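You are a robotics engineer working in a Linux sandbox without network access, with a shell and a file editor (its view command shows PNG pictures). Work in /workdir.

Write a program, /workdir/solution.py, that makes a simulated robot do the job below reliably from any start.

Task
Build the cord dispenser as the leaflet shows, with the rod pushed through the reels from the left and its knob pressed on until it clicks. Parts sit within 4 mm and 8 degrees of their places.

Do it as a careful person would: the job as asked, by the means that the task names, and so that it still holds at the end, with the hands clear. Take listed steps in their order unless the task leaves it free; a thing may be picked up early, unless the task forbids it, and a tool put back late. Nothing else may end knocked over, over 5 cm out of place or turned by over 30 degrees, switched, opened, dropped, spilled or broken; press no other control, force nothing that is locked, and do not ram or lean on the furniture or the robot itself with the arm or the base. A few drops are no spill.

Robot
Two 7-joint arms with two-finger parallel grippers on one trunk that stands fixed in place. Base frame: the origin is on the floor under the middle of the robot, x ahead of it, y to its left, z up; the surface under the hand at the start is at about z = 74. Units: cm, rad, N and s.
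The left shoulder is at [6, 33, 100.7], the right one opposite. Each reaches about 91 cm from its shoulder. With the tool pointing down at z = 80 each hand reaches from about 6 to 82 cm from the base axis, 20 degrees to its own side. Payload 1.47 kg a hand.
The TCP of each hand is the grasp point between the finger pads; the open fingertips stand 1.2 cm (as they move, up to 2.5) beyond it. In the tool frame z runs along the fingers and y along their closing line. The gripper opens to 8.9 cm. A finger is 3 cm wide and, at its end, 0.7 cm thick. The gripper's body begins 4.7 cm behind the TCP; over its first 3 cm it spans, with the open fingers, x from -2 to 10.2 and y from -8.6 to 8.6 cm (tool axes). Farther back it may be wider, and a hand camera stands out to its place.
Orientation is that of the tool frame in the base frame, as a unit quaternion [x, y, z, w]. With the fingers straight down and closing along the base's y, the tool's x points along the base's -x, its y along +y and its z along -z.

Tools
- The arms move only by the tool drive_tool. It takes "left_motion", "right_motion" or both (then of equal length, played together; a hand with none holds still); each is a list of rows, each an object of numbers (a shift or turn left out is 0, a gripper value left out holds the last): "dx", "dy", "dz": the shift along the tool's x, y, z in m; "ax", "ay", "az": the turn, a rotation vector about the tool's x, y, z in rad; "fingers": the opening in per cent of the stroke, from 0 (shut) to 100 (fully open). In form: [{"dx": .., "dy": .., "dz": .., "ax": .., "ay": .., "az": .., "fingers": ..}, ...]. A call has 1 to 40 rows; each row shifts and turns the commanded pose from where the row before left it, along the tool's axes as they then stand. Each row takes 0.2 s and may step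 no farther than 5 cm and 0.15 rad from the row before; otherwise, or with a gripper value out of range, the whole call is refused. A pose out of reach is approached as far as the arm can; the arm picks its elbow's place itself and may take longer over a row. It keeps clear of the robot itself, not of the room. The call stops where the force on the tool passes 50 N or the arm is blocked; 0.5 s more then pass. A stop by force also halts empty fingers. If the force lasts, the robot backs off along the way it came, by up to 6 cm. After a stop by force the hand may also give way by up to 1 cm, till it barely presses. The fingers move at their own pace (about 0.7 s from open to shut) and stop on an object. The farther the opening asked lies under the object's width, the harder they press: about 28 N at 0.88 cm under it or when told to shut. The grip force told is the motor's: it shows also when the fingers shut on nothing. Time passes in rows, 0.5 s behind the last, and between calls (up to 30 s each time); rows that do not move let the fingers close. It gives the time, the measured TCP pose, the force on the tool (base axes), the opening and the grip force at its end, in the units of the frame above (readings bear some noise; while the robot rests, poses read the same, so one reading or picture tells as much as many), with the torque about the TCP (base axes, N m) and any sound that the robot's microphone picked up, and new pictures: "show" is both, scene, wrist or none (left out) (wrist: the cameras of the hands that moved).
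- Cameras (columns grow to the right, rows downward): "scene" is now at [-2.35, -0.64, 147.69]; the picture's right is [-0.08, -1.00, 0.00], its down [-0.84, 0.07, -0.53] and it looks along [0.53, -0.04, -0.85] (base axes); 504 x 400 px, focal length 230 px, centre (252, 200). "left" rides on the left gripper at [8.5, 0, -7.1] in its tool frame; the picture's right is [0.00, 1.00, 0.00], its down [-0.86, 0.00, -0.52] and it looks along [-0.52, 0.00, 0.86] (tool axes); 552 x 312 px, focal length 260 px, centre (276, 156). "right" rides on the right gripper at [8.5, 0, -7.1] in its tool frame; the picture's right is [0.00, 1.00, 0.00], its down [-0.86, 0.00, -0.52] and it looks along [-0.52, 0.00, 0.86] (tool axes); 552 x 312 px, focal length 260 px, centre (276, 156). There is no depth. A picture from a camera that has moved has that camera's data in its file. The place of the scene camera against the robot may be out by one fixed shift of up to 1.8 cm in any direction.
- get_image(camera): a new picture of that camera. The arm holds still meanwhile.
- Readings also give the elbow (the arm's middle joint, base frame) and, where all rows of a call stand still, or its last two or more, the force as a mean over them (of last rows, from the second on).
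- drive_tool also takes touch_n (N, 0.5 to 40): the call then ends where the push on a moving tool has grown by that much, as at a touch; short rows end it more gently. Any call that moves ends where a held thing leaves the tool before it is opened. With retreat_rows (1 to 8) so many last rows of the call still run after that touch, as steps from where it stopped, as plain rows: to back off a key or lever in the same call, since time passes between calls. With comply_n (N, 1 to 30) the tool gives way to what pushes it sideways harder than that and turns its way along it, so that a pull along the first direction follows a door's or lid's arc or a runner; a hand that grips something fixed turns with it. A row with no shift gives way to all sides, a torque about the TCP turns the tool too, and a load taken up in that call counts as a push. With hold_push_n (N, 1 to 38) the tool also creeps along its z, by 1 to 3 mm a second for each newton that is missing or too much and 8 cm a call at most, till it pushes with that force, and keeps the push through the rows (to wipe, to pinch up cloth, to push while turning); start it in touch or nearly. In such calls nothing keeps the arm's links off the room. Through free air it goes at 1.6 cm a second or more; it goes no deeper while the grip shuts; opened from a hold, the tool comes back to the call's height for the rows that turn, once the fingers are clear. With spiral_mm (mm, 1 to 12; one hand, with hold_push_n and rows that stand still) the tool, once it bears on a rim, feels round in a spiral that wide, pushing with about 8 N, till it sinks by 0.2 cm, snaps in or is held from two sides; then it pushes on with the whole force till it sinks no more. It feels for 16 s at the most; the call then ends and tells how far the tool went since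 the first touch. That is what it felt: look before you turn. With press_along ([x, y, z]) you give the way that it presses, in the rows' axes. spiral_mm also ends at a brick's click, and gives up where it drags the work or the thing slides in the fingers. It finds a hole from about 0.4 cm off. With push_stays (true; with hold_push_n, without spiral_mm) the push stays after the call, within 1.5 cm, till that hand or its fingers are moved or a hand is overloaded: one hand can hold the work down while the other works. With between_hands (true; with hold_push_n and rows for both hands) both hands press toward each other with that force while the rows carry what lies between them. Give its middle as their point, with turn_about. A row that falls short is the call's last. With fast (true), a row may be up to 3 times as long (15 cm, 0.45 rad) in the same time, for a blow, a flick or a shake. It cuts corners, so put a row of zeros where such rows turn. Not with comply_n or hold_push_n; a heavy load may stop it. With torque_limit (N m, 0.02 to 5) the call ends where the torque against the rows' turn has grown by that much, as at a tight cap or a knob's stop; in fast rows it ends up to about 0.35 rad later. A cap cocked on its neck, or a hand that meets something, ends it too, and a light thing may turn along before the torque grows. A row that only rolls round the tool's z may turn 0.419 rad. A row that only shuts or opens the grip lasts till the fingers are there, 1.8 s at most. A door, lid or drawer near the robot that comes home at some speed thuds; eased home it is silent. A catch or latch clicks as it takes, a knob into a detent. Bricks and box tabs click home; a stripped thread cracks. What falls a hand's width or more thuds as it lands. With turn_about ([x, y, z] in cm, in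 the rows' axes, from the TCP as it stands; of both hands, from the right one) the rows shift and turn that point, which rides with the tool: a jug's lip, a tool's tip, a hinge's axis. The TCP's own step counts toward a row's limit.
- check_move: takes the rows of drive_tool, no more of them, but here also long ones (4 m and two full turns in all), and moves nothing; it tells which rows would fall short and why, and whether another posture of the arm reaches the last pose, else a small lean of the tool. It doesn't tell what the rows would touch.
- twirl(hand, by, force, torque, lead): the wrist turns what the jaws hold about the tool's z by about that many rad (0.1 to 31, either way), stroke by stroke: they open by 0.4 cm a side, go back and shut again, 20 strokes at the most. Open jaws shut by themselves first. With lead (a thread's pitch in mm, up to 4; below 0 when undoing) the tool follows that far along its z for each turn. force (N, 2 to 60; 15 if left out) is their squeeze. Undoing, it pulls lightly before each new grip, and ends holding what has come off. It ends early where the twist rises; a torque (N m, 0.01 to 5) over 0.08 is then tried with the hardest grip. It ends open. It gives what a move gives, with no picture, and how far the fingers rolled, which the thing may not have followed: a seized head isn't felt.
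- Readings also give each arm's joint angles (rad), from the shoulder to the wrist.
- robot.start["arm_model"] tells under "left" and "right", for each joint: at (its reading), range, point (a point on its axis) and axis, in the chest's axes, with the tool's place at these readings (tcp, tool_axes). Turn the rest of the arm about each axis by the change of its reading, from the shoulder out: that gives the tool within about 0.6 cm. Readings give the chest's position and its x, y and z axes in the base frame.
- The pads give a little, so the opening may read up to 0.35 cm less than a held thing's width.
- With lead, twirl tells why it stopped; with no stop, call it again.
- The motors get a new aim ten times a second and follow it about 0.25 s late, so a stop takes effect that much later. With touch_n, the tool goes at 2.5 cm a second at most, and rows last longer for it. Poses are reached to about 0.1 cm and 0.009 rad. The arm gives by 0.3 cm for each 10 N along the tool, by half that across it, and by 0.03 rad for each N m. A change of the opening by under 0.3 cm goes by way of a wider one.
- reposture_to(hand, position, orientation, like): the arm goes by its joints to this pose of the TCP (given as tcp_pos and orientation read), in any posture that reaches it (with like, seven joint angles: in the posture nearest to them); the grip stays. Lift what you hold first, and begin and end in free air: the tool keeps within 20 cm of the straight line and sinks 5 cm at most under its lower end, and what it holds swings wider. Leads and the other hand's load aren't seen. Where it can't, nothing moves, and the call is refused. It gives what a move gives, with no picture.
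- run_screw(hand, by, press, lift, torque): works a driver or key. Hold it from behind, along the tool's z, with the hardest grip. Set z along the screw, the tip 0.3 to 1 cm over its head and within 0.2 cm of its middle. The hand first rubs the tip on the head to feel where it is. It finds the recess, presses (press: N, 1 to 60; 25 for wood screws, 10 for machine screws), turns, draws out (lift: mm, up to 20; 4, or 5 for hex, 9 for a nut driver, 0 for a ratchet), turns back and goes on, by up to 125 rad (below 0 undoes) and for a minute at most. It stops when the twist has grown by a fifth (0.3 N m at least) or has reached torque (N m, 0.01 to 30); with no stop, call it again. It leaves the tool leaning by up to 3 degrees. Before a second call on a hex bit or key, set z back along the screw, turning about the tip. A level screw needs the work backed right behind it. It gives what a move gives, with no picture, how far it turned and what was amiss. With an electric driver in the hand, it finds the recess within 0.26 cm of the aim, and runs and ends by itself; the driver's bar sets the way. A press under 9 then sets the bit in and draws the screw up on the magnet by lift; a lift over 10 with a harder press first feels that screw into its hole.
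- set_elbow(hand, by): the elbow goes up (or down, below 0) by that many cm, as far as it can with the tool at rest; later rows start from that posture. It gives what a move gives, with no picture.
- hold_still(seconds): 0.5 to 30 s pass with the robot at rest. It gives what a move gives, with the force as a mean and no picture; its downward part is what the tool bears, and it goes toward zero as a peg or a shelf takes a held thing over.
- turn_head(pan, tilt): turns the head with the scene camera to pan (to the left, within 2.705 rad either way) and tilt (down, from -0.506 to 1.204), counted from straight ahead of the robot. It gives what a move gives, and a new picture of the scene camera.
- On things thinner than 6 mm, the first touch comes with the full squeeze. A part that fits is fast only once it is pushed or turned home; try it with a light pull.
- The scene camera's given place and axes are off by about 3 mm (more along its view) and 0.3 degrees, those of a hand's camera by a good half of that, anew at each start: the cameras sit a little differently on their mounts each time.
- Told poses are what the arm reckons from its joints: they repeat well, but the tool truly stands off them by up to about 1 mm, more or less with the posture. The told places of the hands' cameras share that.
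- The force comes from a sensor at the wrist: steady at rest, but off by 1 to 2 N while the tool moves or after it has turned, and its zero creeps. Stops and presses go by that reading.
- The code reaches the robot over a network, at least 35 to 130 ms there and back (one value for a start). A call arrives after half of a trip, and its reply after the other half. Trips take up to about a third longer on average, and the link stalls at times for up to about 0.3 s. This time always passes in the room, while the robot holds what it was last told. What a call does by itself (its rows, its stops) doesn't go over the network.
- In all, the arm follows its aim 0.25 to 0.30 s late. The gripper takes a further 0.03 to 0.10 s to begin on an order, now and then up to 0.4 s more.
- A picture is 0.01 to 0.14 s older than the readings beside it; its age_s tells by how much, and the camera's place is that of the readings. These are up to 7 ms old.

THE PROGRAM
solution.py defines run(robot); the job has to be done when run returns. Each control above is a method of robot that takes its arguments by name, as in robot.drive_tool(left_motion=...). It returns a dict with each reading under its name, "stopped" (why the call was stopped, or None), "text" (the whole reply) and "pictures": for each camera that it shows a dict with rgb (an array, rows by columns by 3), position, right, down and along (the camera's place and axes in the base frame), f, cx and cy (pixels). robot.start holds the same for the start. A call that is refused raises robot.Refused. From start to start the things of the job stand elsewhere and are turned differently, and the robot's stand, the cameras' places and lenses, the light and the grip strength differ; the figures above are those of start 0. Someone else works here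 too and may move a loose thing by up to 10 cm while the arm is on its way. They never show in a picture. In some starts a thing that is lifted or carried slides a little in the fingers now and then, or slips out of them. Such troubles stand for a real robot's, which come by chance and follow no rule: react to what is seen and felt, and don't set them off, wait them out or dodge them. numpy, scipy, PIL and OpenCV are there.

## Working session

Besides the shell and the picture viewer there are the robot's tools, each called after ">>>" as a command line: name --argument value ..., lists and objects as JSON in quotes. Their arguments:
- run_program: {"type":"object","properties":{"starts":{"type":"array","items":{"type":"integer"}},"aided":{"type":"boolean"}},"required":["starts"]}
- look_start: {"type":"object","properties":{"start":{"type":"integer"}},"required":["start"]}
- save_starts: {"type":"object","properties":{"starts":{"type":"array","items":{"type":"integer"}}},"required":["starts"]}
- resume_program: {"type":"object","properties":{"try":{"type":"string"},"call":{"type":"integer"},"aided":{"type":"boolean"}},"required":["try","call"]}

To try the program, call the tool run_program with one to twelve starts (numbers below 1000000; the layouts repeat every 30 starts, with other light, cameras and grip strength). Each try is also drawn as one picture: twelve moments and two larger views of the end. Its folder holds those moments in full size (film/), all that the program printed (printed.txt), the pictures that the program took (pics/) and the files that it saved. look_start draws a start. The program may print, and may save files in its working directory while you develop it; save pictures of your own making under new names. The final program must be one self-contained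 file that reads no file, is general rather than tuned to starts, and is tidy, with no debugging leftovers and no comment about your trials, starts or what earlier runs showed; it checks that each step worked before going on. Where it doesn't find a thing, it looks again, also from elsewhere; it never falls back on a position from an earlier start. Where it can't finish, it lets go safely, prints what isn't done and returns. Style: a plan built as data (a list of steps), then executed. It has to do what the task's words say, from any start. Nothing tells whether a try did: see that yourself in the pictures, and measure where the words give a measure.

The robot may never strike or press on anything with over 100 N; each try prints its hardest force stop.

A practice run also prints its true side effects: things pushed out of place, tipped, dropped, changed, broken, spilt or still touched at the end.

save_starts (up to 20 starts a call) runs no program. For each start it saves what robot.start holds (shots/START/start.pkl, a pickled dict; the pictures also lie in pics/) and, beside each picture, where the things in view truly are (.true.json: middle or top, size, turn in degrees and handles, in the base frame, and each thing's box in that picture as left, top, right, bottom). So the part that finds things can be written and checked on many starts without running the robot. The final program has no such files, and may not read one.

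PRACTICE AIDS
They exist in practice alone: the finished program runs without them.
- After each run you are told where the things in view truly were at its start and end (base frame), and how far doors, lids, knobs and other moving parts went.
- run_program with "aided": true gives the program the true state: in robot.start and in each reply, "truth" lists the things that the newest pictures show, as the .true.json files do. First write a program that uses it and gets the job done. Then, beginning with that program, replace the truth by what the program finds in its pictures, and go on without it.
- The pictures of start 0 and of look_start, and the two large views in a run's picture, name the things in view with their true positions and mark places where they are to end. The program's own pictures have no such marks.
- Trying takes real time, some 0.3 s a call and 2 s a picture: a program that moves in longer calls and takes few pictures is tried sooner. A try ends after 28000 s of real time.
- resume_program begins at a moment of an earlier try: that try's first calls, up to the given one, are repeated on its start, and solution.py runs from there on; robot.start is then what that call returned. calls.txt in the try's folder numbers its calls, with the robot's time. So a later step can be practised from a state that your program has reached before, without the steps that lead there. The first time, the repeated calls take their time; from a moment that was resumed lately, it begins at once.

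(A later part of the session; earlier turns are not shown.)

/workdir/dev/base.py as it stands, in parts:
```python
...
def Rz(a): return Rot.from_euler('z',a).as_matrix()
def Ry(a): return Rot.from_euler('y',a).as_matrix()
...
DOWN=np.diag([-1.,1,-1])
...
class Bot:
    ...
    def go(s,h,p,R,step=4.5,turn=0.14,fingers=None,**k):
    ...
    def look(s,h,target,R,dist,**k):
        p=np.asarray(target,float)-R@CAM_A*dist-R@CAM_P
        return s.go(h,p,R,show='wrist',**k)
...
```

```bash
cd /workdir; ls runs/004_start3 runs/004_start3/pics; cat runs/004_start3/calls.txt; cat > dev/mont.py <<'E'
import sys
from PIL import Image
# mont.py out cols scale rot files...
out,cols,sc,rot=sys.argv[1],int(sys.argv[2]),float(sys.argv[3]),int(sys.argv[4])
ims=[Image.open(f).convert('RGB').rotate(rot,expand=True) for f in sys.argv[5:]]
ims=[i.resize((int(i.width*sc),int(i.height*sc)),Image.LANCZOS) for i in ims]
w=max(i.width for i in ims);h=max(i.height for i in ims)
W=Image.new('RGB',(w*cols,h*((len(ims)+cols-1)//cols)))
for j,im in enumerate(ims): W.paste(im,((j%cols)*w,(j//cols)*h))
W.save(out)
E
python3 dev/mont.py /tmp/a.png 1 3 180 $(ls runs/004_start3/pics/*left.png | sed -n 2p); python3 dev/mont.py /tmp/b.png 2 1.8 180 $(ls runs/004_start3/pics/*left.png | sed -n 3,8p)
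```

```text
runs/004_start3:
calls.txt
film
film.png
pics
printed.txt
solution.py

runs/004_start3/pics:
000_left.json
000_left.png
000_right.json
000_right.png
000_scene.json
000_scene.png
002_left.json
002_left.png
003_left.json
003_left.png
004_left.json
004_left.png
006_left.json
006_left.png
007_left.json
007_left.png
008_left.json
008_left.png
009_left.json
009_left.png
1 1.6 s drive_tool
2 3.2 s drive_tool
3 5.0 s drive_tool
4 6.6 s drive_tool
5 8.4 s drive_tool
6 9.8 s drive_tool
7 11.6 s drive_tool
8 13.0 s drive_tool
```

View /tmp/a.png

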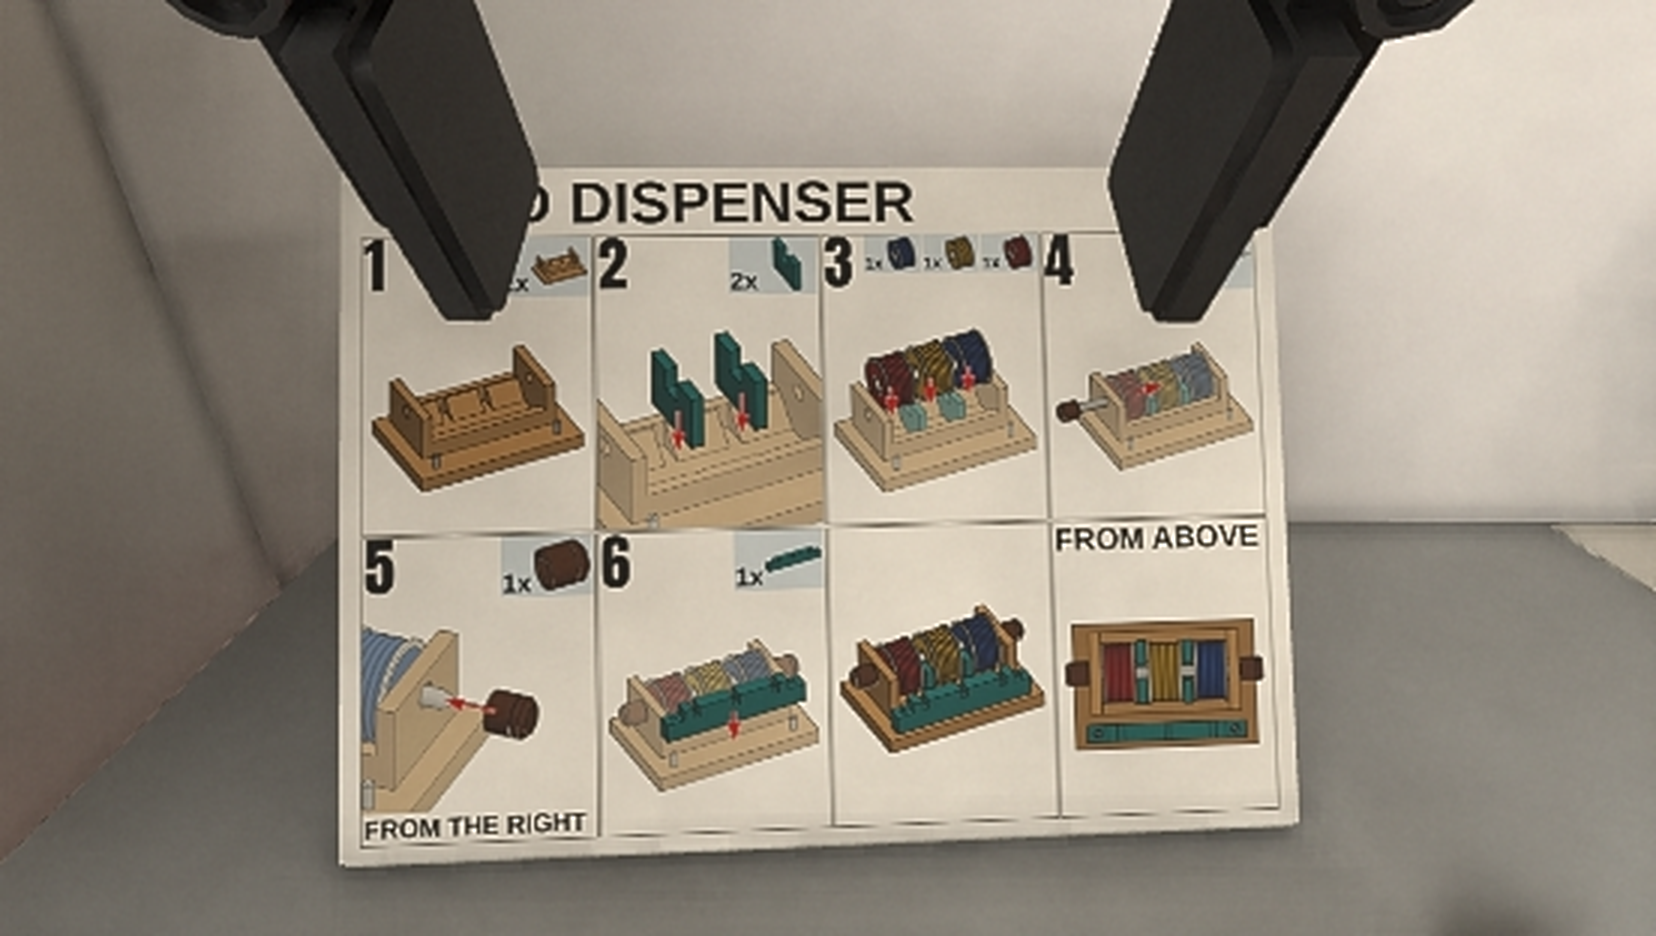

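View /tmp/b.png

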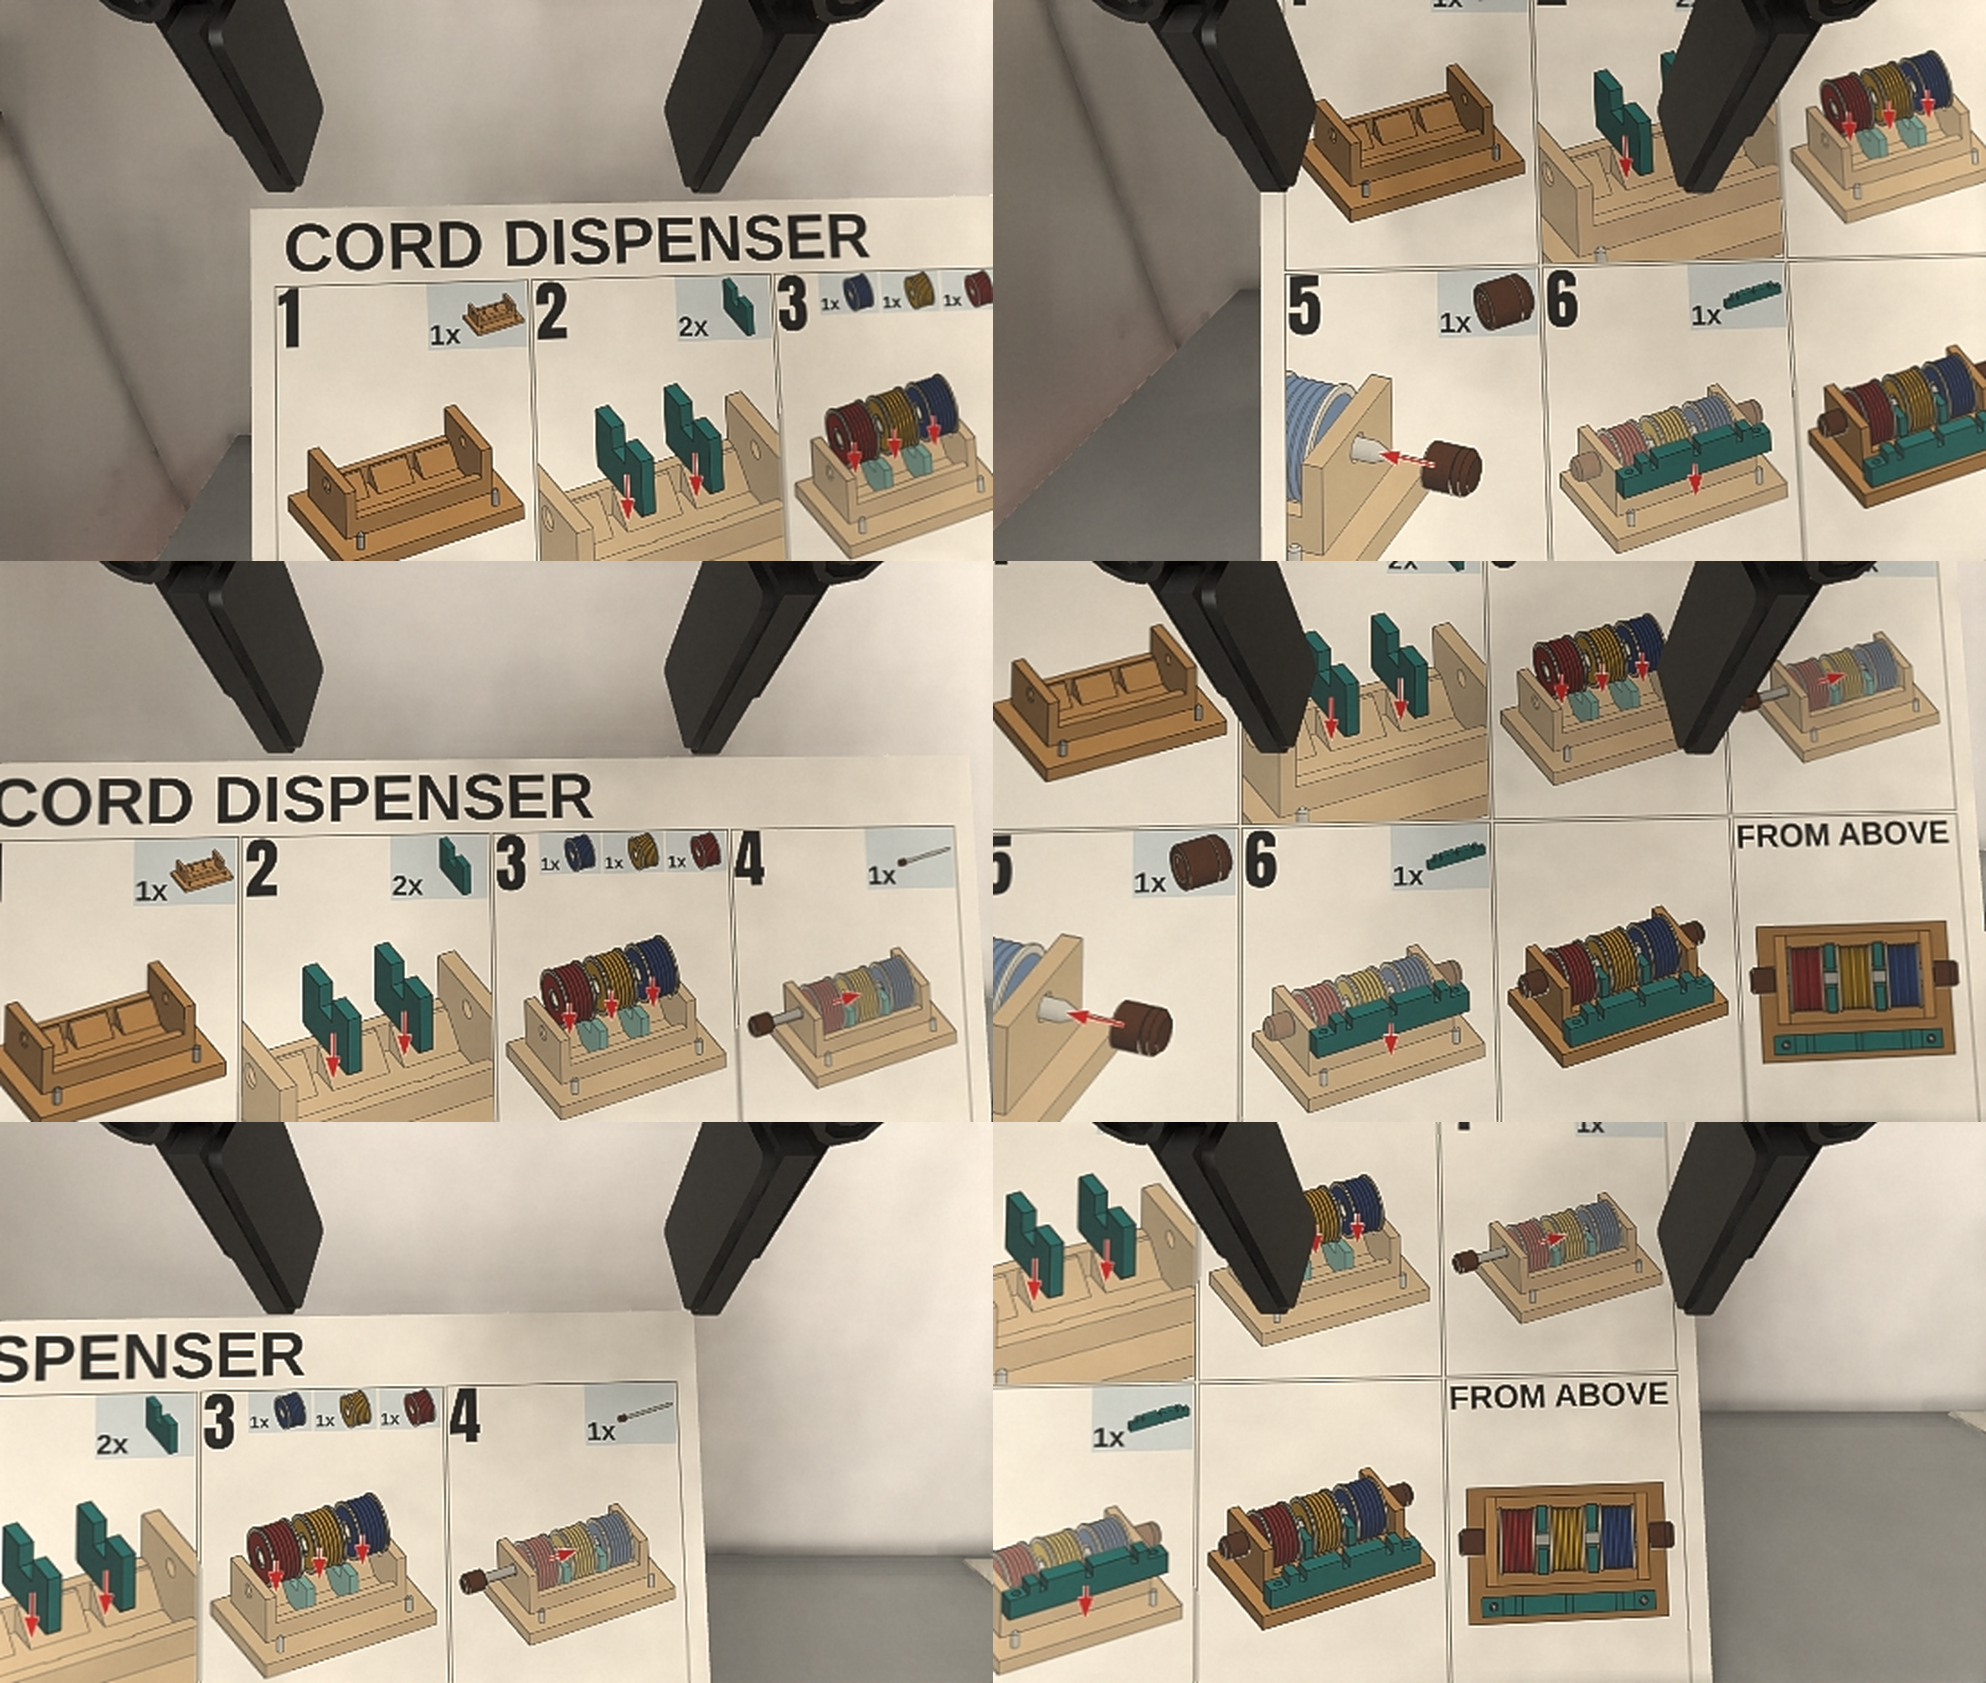

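```bash
cd /workdir; cat > /tmp/l.py <<'E'
import pickle,json,numpy as np,cv2
from PIL import Image
out=[]
for i in range(30):
    s=pickle.load(open(f'shots/{i}/start.pkl','rb'))
    best=None
    for c in ('scene',):
        t=[x for x in json.load(open(f'shots/{i}/pics/000_{c}.true.json'))['things'] if x['name']=='leaflet']
        im=s['pictures'][c]['rgb']
        if t:
            l,tp,r,b=t[0]['box']
        else: l,tp,r,b=190,60,330,170
        out.append(cv2.resize(np.clip(im[tp:b,l:r]*1.5,0,255).astype('uint8'),(330,260),interpolation=cv2.INTER_CUBIC))
Image.fromarray(np.vstack([np.hstack(out[k:k+6]) for k in range(0,30,6)])).save('/tmp/a.png')
E
python3 /tmp/l.py
cat dev/base.py > solution.py; cat >> solution.py <<'E'
def run(robot):
    b=Bot(robot)
    b.go('right',[35,-40,105],DOWN)
    B=np.array([44.2,-3.2,77.1])
    T=Ry(0.541)@DOWN   # camera looks straight down
    b.look('left',B,T,20)
    b.look('left',B,DOWN,20)
    b.look('left',B+[-2,0,0],Ry(-0.35)@DOWN,21)
    b.look('left',B+[0,5,0],Rz(-0.8)@DOWN,20)
    b.look('left',B+[0,6,0],Rz(-1.57)@DOWN,19)
    b.look('left',B+[0,6,0],Rz(-1.57)@Ry(-0.45)@DOWN,21)
    b.look('left',B,Rz(-2.3)@DOWN,20)
    b.look('left',B,Rz(-3.1)@DOWN,20)
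    b.look('left',B,Rz(-1.57)@DOWN,24)
    P=np.array([41.4,20.1,76.5])
    b.look('left',P,Rz(-1.57)@DOWN,20)
    b.look('left',P,Rz(-1.57)@Ry(-0.45)@DOWN,22)
    b.look('left',P,Rz(-0.8)@DOWN,20)
    b.look('left',P,DOWN,20)
    b.look('left',P,T,20)
    C=np.array([30.6,20.3,76])
    b.look('left',C,T,18)
    b.look('left',C,DOWN,18)
    b.look('left',C,Rz(-0.8)@DOWN,18)
    b.go('left',[40,30,100],DOWN)
    K=np.array([50.1,-20.1,75.5])
    b.look('right',K,DOWN,16)
    b.look('right',K,T,16)
    b.look('right',K,Ry(-0.4)@DOWN,18)
    K=np.array([36.1,-18,76])
    b.look('right',K,T,17)
    b.look('right',K,DOWN,17)
    b.look('right',[39.4,-28.5,75.5],Rz(0.8)@Ry(-0.45)@DOWN,19)
    b.look('right',B+[0,-5,0],Rz(1.57)@Ry(-0.45)@DOWN,21)
    b.look('right',B+[0,-5,0],Rz(0.8)@DOWN,20)
E
```

```text
(no output)
```

View /tmp/a.png

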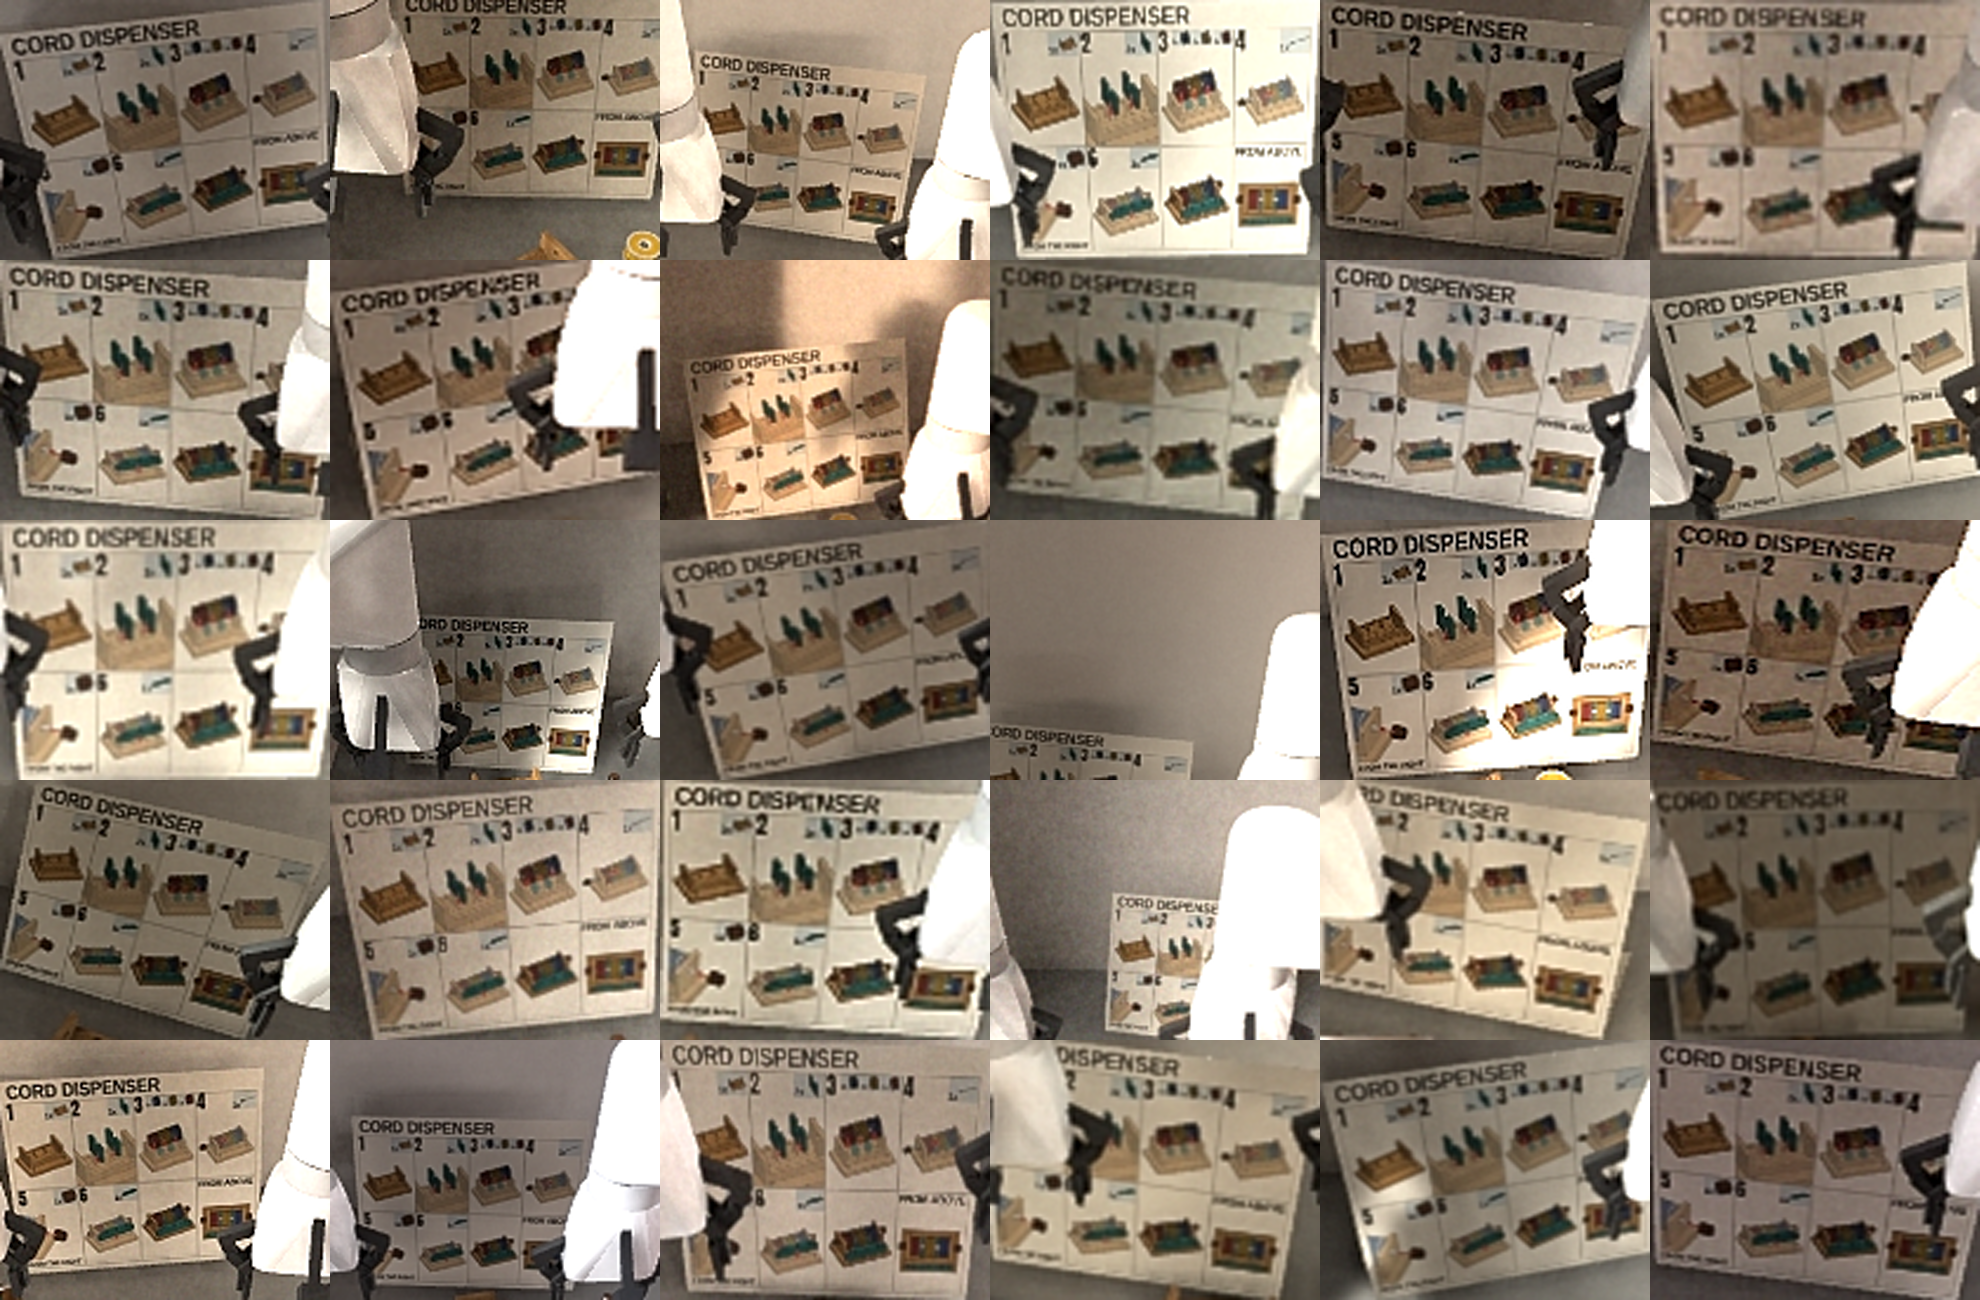

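>>> run_program --starts '[3]' --aided true

```text
start 3: the program ran to its end; ended at 47 s after 27 calls; force stops 0; side effects: none; picture: runs/005_start3/film.png
truly, at the start (base frame, cm): dispenser base middle [44.2, -3.2, 77.1], turned -92.0 degrees; divider middle [39.1, 23.6, 76.6], turned -88.0 degrees; divider middle [39.3, 16.6, 76.6], turned -88.0 degrees; red cord reel middle [39.4, -28.5, 75.5], turned 61.0 degrees; yellow cord reel middle [57.9, -18.4, 75.5], turned 24.0 degrees; blue cord reel middle [36.1, -18.0, 75.5], turned 56.0 degrees; reel rod middle [45.1, 21.4, 76.7], turned 2.0 degrees; cord comb middle [30.6, 20.3, 75.5], turned -95.0 degrees; rod knob middle [50.1, -20.1, 75.1], turned -11.0 degrees; parts rest middle [41.4, 20.1, 75.4], turned -88.0 degrees; yellow sample case middle [45.0, -37.5, 74.8], turned -6.0 degrees; leaflet middle [75.9, 6.9, 87.3], turned -87.0 degrees; green sample case middle [57.0, -44.5, 74.8], turned 5.0 degrees; brown mailer left inner wall middle [43.7, -48.6, 74.1], turned to 0.0 degrees (shut 90.0, open 0.0); brown mailer left wall top middle [43.7, -52.0, 74.1], turned to 0.0 degrees (shut 90.0, open 0.0)
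truly, at the end (base frame, cm): dispenser base middle [44.2, -3.2, 77.1], turned -92.0 degrees; divider middle [39.1, 23.6, 76.6], turned -88.0 degrees; divider middle [39.3, 16.6, 76.6], turned -88.0 degrees; red cord reel middle [39.4, -28.5, 75.5], turned 61.0 degrees; yellow cord reel middle [57.9, -18.4, 75.5], turned 24.0 degrees; blue cord reel middle [36.1, -18.0, 75.5], turned 56.0 degrees; reel rod middle [45.1, 21.4, 76.7], turned 2.0 degrees; cord comb middle [30.6, 20.3, 75.5], turned -95.0 degrees; rod knob middle [50.1, -20.1, 75.1], turned -11.0 degrees; parts rest middle [41.4, 20.1, 75.4], turned -88.0 degrees; yellow sample case middle [45.0, -37.5, 74.8], turned -6.0 degrees; leaflet middle [75.9, 6.9, 87.3], turned -87.0 degrees; green sample case middle [57.0, -44.5, 74.8], turned 5.0 degrees; brown mailer left inner wall middle [43.7, -48.6, 74.1], turned to 0.0 degrees (shut 90.0, open 0.0); brown mailer left wall top middle [43.7, -52.0, 74.1], turned to 0.0 degrees (shut 90.0, open 0.0)
truly, parts that move: brown mailer left inner wall turns from 90 (shut) to 0 (open) degrees: 0 at the start, 0 to 0 on the way, 0 at the end; brown mailer left wall top turns from 90 (shut) to 0 (open) degrees: 0 at the start, 0 to 0 on the way, 0 at the end; brown mailer left front ear turns from 90 (shut) to 0 (open) degrees: -0 at the start, -0 to -0 on the way, -0 at the end; brown mailer left outer wall turns from 90 (shut) to 0 (open) degrees: -0 at the start, -0 to -0 on the way, -0 at the end; brown mailer left back ear turns from 90 (shut) to 0 (open) degrees: 0 at the start, 0 to 0 on the way, 0 at the end
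ng outside); the commanded pose is now the measured one F [-0.3, -0.6, 0.5] open 8.88 [-0.497, 1.855, 2.014, 2.094, -1.574, 2.086, -2.864] t 24.9
left go [34.23 20.3  83.54] err [  7.43 -15.     3.09] 75.46 stopped in row 2 (left hand): the arm was blocked (upper arm on something outside); the commanded pose is now the measured one F [-0.1, -0.4, 0.9] open 8.88 [-0.499, 1.852, 2.007, 2.091, -1.552, 2.08, -2.829] t 25.8
left go [29.83 20.3  84.33] err [ 11.08 -15.15   2.15] 69.92 stopped in row 2 (left hand): the arm was blocked (upper arm on something outside); the commanded pose is now the measured one F [-0.1, -0.5, 0.7] open 8.88 [-0.476, 1.899, 2.033, 2.11, -1.578, 2.126, -2.793] t 27.5
left go [30.06 20.85 84.33] err [ 10.28 -15.4    1.97] 23.33 stopped in row 2 (left hand): the arm was blocked (upper arm on something outside); the commanded pose is now the measured one F [0.0, -0.3, 0.9] open 8.88 [-0.471, 1.944, 2.054, 2.136, -1.599, 2.162, -2.766] t 29.2
left go [ 40.  30. 100.] err [  0.16 -23.88 -13.21] 66.71 stopped in row 2 (left hand): the arm was blocked (upper arm on something outside); the commanded pose is now the measured one F [-0.3, -0.5, 0.7] open 8.88 [-0.475, 1.963, 2.08, 2.152, -1.597, 2.194, -2.723] t 31.0
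right go [ 50.36 -20.1   82.11] err [-0.06  0.1   0.02] 0.26 None F [-0.3, 0.6, 0.5] open 8.88 [2.271, -0.524, -1.943, 2.215, -0.672, 0.846, -2.379] t 33.2
right go [ 53.73 -20.1   81.04] err [ 0.03 -0.04  0.09] 0.22 None F [0.0, -0.2, -0.3] open 8.88 [2.7, -0.955, -2.196, 1.473, -0.499, 1.578, -2.559] t 34.7
right go [ 46.15 -20.1   82.87] err [ 0.09  0.   -0.  ] 0.3 None F [-0.8, 0.1, 0.7] open 8.88 [1.546, -0.108, -1.319, 2.644, -0.986, 0.225, -1.995] t 37.5
right go [ 39.73 -18.    82.54] err [-0.02  0.03  0.02] 0.19 None F [-0.1, -0.3, -0.2] open 8.88 [2.409, -0.62, -1.99, 2.098, -0.328, 1.314, -2.485] t 39.5
right go [ 35.84 -18.    83.47] err [ 0.02  0.   -0.04] 0.2 None F [-0.5, -0.1, 0.2] open 8.88 [1.484, -0.419, -1.063, 2.677, -0.55, 0.754, -2.262] t 42.0
right go [ 35.81 -32.2   83.21] err [ 0.01  1.69 -0.03] 6.35 None F [-1.0, -0.3, 0.5] open 8.88 [0.983, -1.682, -1.473, 2.932, -1.501, 1.299, -3.068] t 44.2
right go [ 44.19 -15.03  85.91] err [ -7.5  -13.74  -2.39] 45.29 None F [-1.0, -0.6, 0.7] open 8.88 [1.133, -2.019, -1.482, 2.892, -1.613, 1.627, -3.067] t 45.3
right go [42.94 -9.49 87.14] err [-0.    0.   -0.08] 0.32 None F [-1.0, -0.5, 0.1] open 8.88 [2.358, -1.388, -1.349, 2.185, -1.288, 1.648, -2.506] t 47.1
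```

```bash
cd /workdir; head -16 runs/005_start3/printed.txt | cut -c1-260; ls runs/005_start3/pics | grep png | tr '\n' ' '
```

```text
right go [ 35. -40. 105.] err [-0.05 -0.02 -0.05] 0.41 None F [-0.3, -0.3, 0.5] open 8.88 [0.976, -1.019, -0.737, 2.307, -0.613, 1.679, -2.691] t 1.8
left go [47.83 -3.2  86.64] err [-0.07  0.   -0.02] 0.16 None F [0.6, 0.1, -0.4] open 8.88 [1.018, 0.911, -0.75, 1.178, 0.754, 1.789, -2.857] t 3.8
left go [42.4  -3.2  87.14] err [0.03 0.03 0.05] 0.16 None F [0.1, 0.0, 0.0] open 8.88 [1.777, 0.508, -1.11, 1.984, 0.552, 0.988, -2.742] t 5.3
left go [36.29 -3.2  86.54] err [-0.01 -0.1  -0.08] 0.12 None F [0.2, 0.0, 0.2] open 8.88 [2.426, 0.515, -1.459, 2.37, 0.41, 0.552, -2.443] t 6.7
left go [42.94  3.09 87.14] err [0.03 0.06 0.01] 0.32 None F [-0.2, -0.2, 0.3] open 8.88 [-0.305, 0.257, 1.021, 2.161, -0.288, 0.86, -3.049] t 11.1
left go [44.2   4.09 86.29] err [-0.95 -1.8   0.47] 9.46 stopped in row 6 (left hand): the arm was blocked; the commanded pose is now the measured one F [-0.6, -0.3, 0.8] open 8.88 [-0.56, 1.332, 1.723, 2.037, -1.292, 1.588, -3.049] t 14.0
left go [44.19  9.63 85.91] err [-1.22 -7.32  0.72] 25.55 stopped in row 2 (left hand): the arm was blocked; the commanded pose is now the measured one F [-0.6, -0.3, 0.9] open 8.88 [-0.567, 1.408, 1.756, 2.058, -1.344, 1.63, -3.054] t 15.2
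left go [45.4  -1.86 87.14] err [-2.53  3.01 -0.46] 49.91 stopped in row 2 (left hand): the arm was blocked; the commanded pose is now the measured one F [-0.2, -0.3, 0.7] open 8.88 [-0.527, 1.405, 1.752, 2.032, -1.347, 1.632, -3.042] t 16.9
left go [46.   -3.13 87.14] err [-3.13  4.18 -0.47] 93.14 None F [-0.4, -0.4, 0.4] open 8.88 [-0.466, 1.635, 1.876, 2.021, -1.499, 1.847, -3.061] t 17.7
left go [44.2   0.66 90.57] err [-1.2   0.4  -3.66] 5.66 None F [-0.4, -0.4, 1.0] open 8.88 [-0.436, 1.709, 1.927, 2.014, -1.55, 1.925, -3.06] t 18.5
left go [41.4  21.9  86.54] err [  1.61 -20.41   0.27] 5.65 None F [0.1, -0.3, 0.7] open 8.88 [-0.447, 1.707, 1.925, 2.023, -1.548, 1.929, -3.061] t 19.4
left go [41.39 27.76 85.85] err [  1.4  -25.05   0.83] 24.44 None F [0.0, -0.3, 1.0] open 8.88 [-0.442, 1.857, 2.011, 2.07, -1.637, 2.053, -3.061] t 20.2
left go [40.14 21.39 86.54] err [  2.27 -17.45   0.19] 35.04 stopped in row 2 (left hand): the arm was blocked (upper arm on something outside); the commanded pose is now the measured one F [-0.3, -0.4, 0.5] open 8.88 [-0.478, 1.869, 2.014, 2.105, -1.625, 2.06
left go [39.6  20.1  86.54] err [  2.45 -15.82   0.17] 78.09 stopped in row 2 (left hand): the arm was blocked (upper arm on something outside); the commanded pose is now the measured one F [-0.4, -0.4, 0.8] open 8.88 [-0.473, 1.908, 2.039, 2.124, -1.644, 2.1,
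left go [45.03 20.1  86.04] err [ -2.83 -14.72   0.71] 77.29 stopped in row 3 (left hand): the arm was blocked (upper arm on something outside); the commanded pose is now the measured one F [-0.3, -0.6, 0.5] open 8.88 [-0.497, 1.855, 2.014, 2.094, -1.574, 2.08
left go [34.23 20.3  83.54] err [  7.43 -15.     3.09] 75.46 stopped in row 2 (left hand): the arm was blocked (upper arm on something outside); the commanded pose is now the measured one F [-0.1, -0.4, 0.9] open 8.88 [-0.499, 1.852, 2.007, 2.091, -1.552, 2.08
000_left.png 000_right.png 000_scene.png 002_left.png 003_left.png 005_left.png 006_left.png 008_left.png 009_left.png 010_left.png 012_left.png 013_left.png 014_left.png 015_left.png 016_left.png 018_left.png 019_left.png 020_left.png 021_left.png 023_left.png 025_right.png 027_right.png 028_right.png 029_right.png 031_right.png 032_right.png 033_right.png 035_right.png 
```

View /workdir/runs/005_start3/film.png

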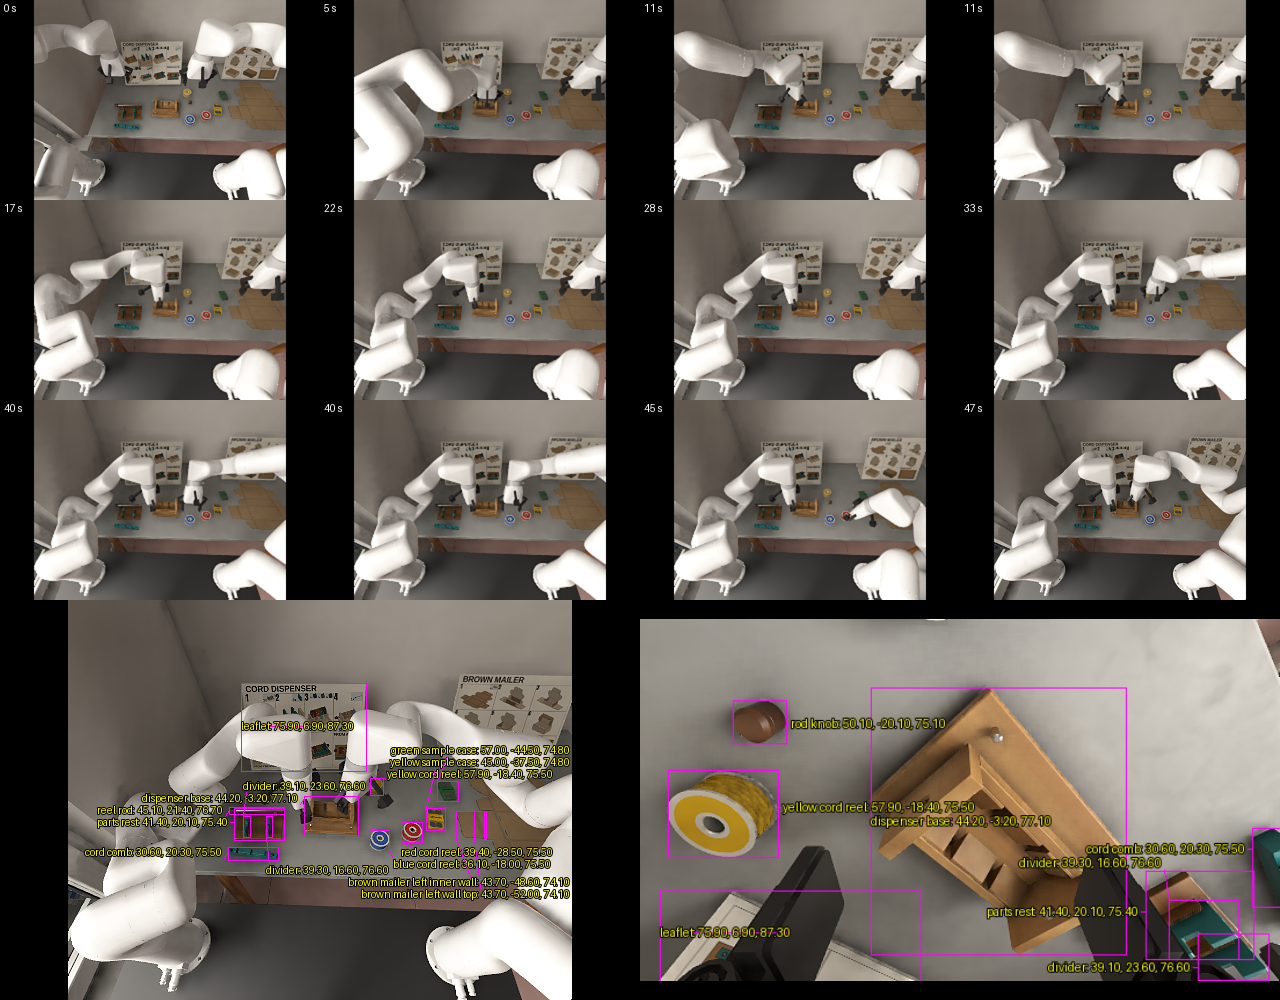

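```bash
cd /workdir/runs/005_start3/pics; python3 /workdir/dev/mont.py /tmp/a.png 2 1.8 180 002_left.png 003_left.png 005_left.png 006_left.png 008_left.png 035_right.png;  python3 /workdir/dev/mont.py /tmp/b.png 2 1.5 180 025_right.png 027_right.png 028_right.png 029_right.png 031_right.png 032_right.png
```

```text
(no output)
```

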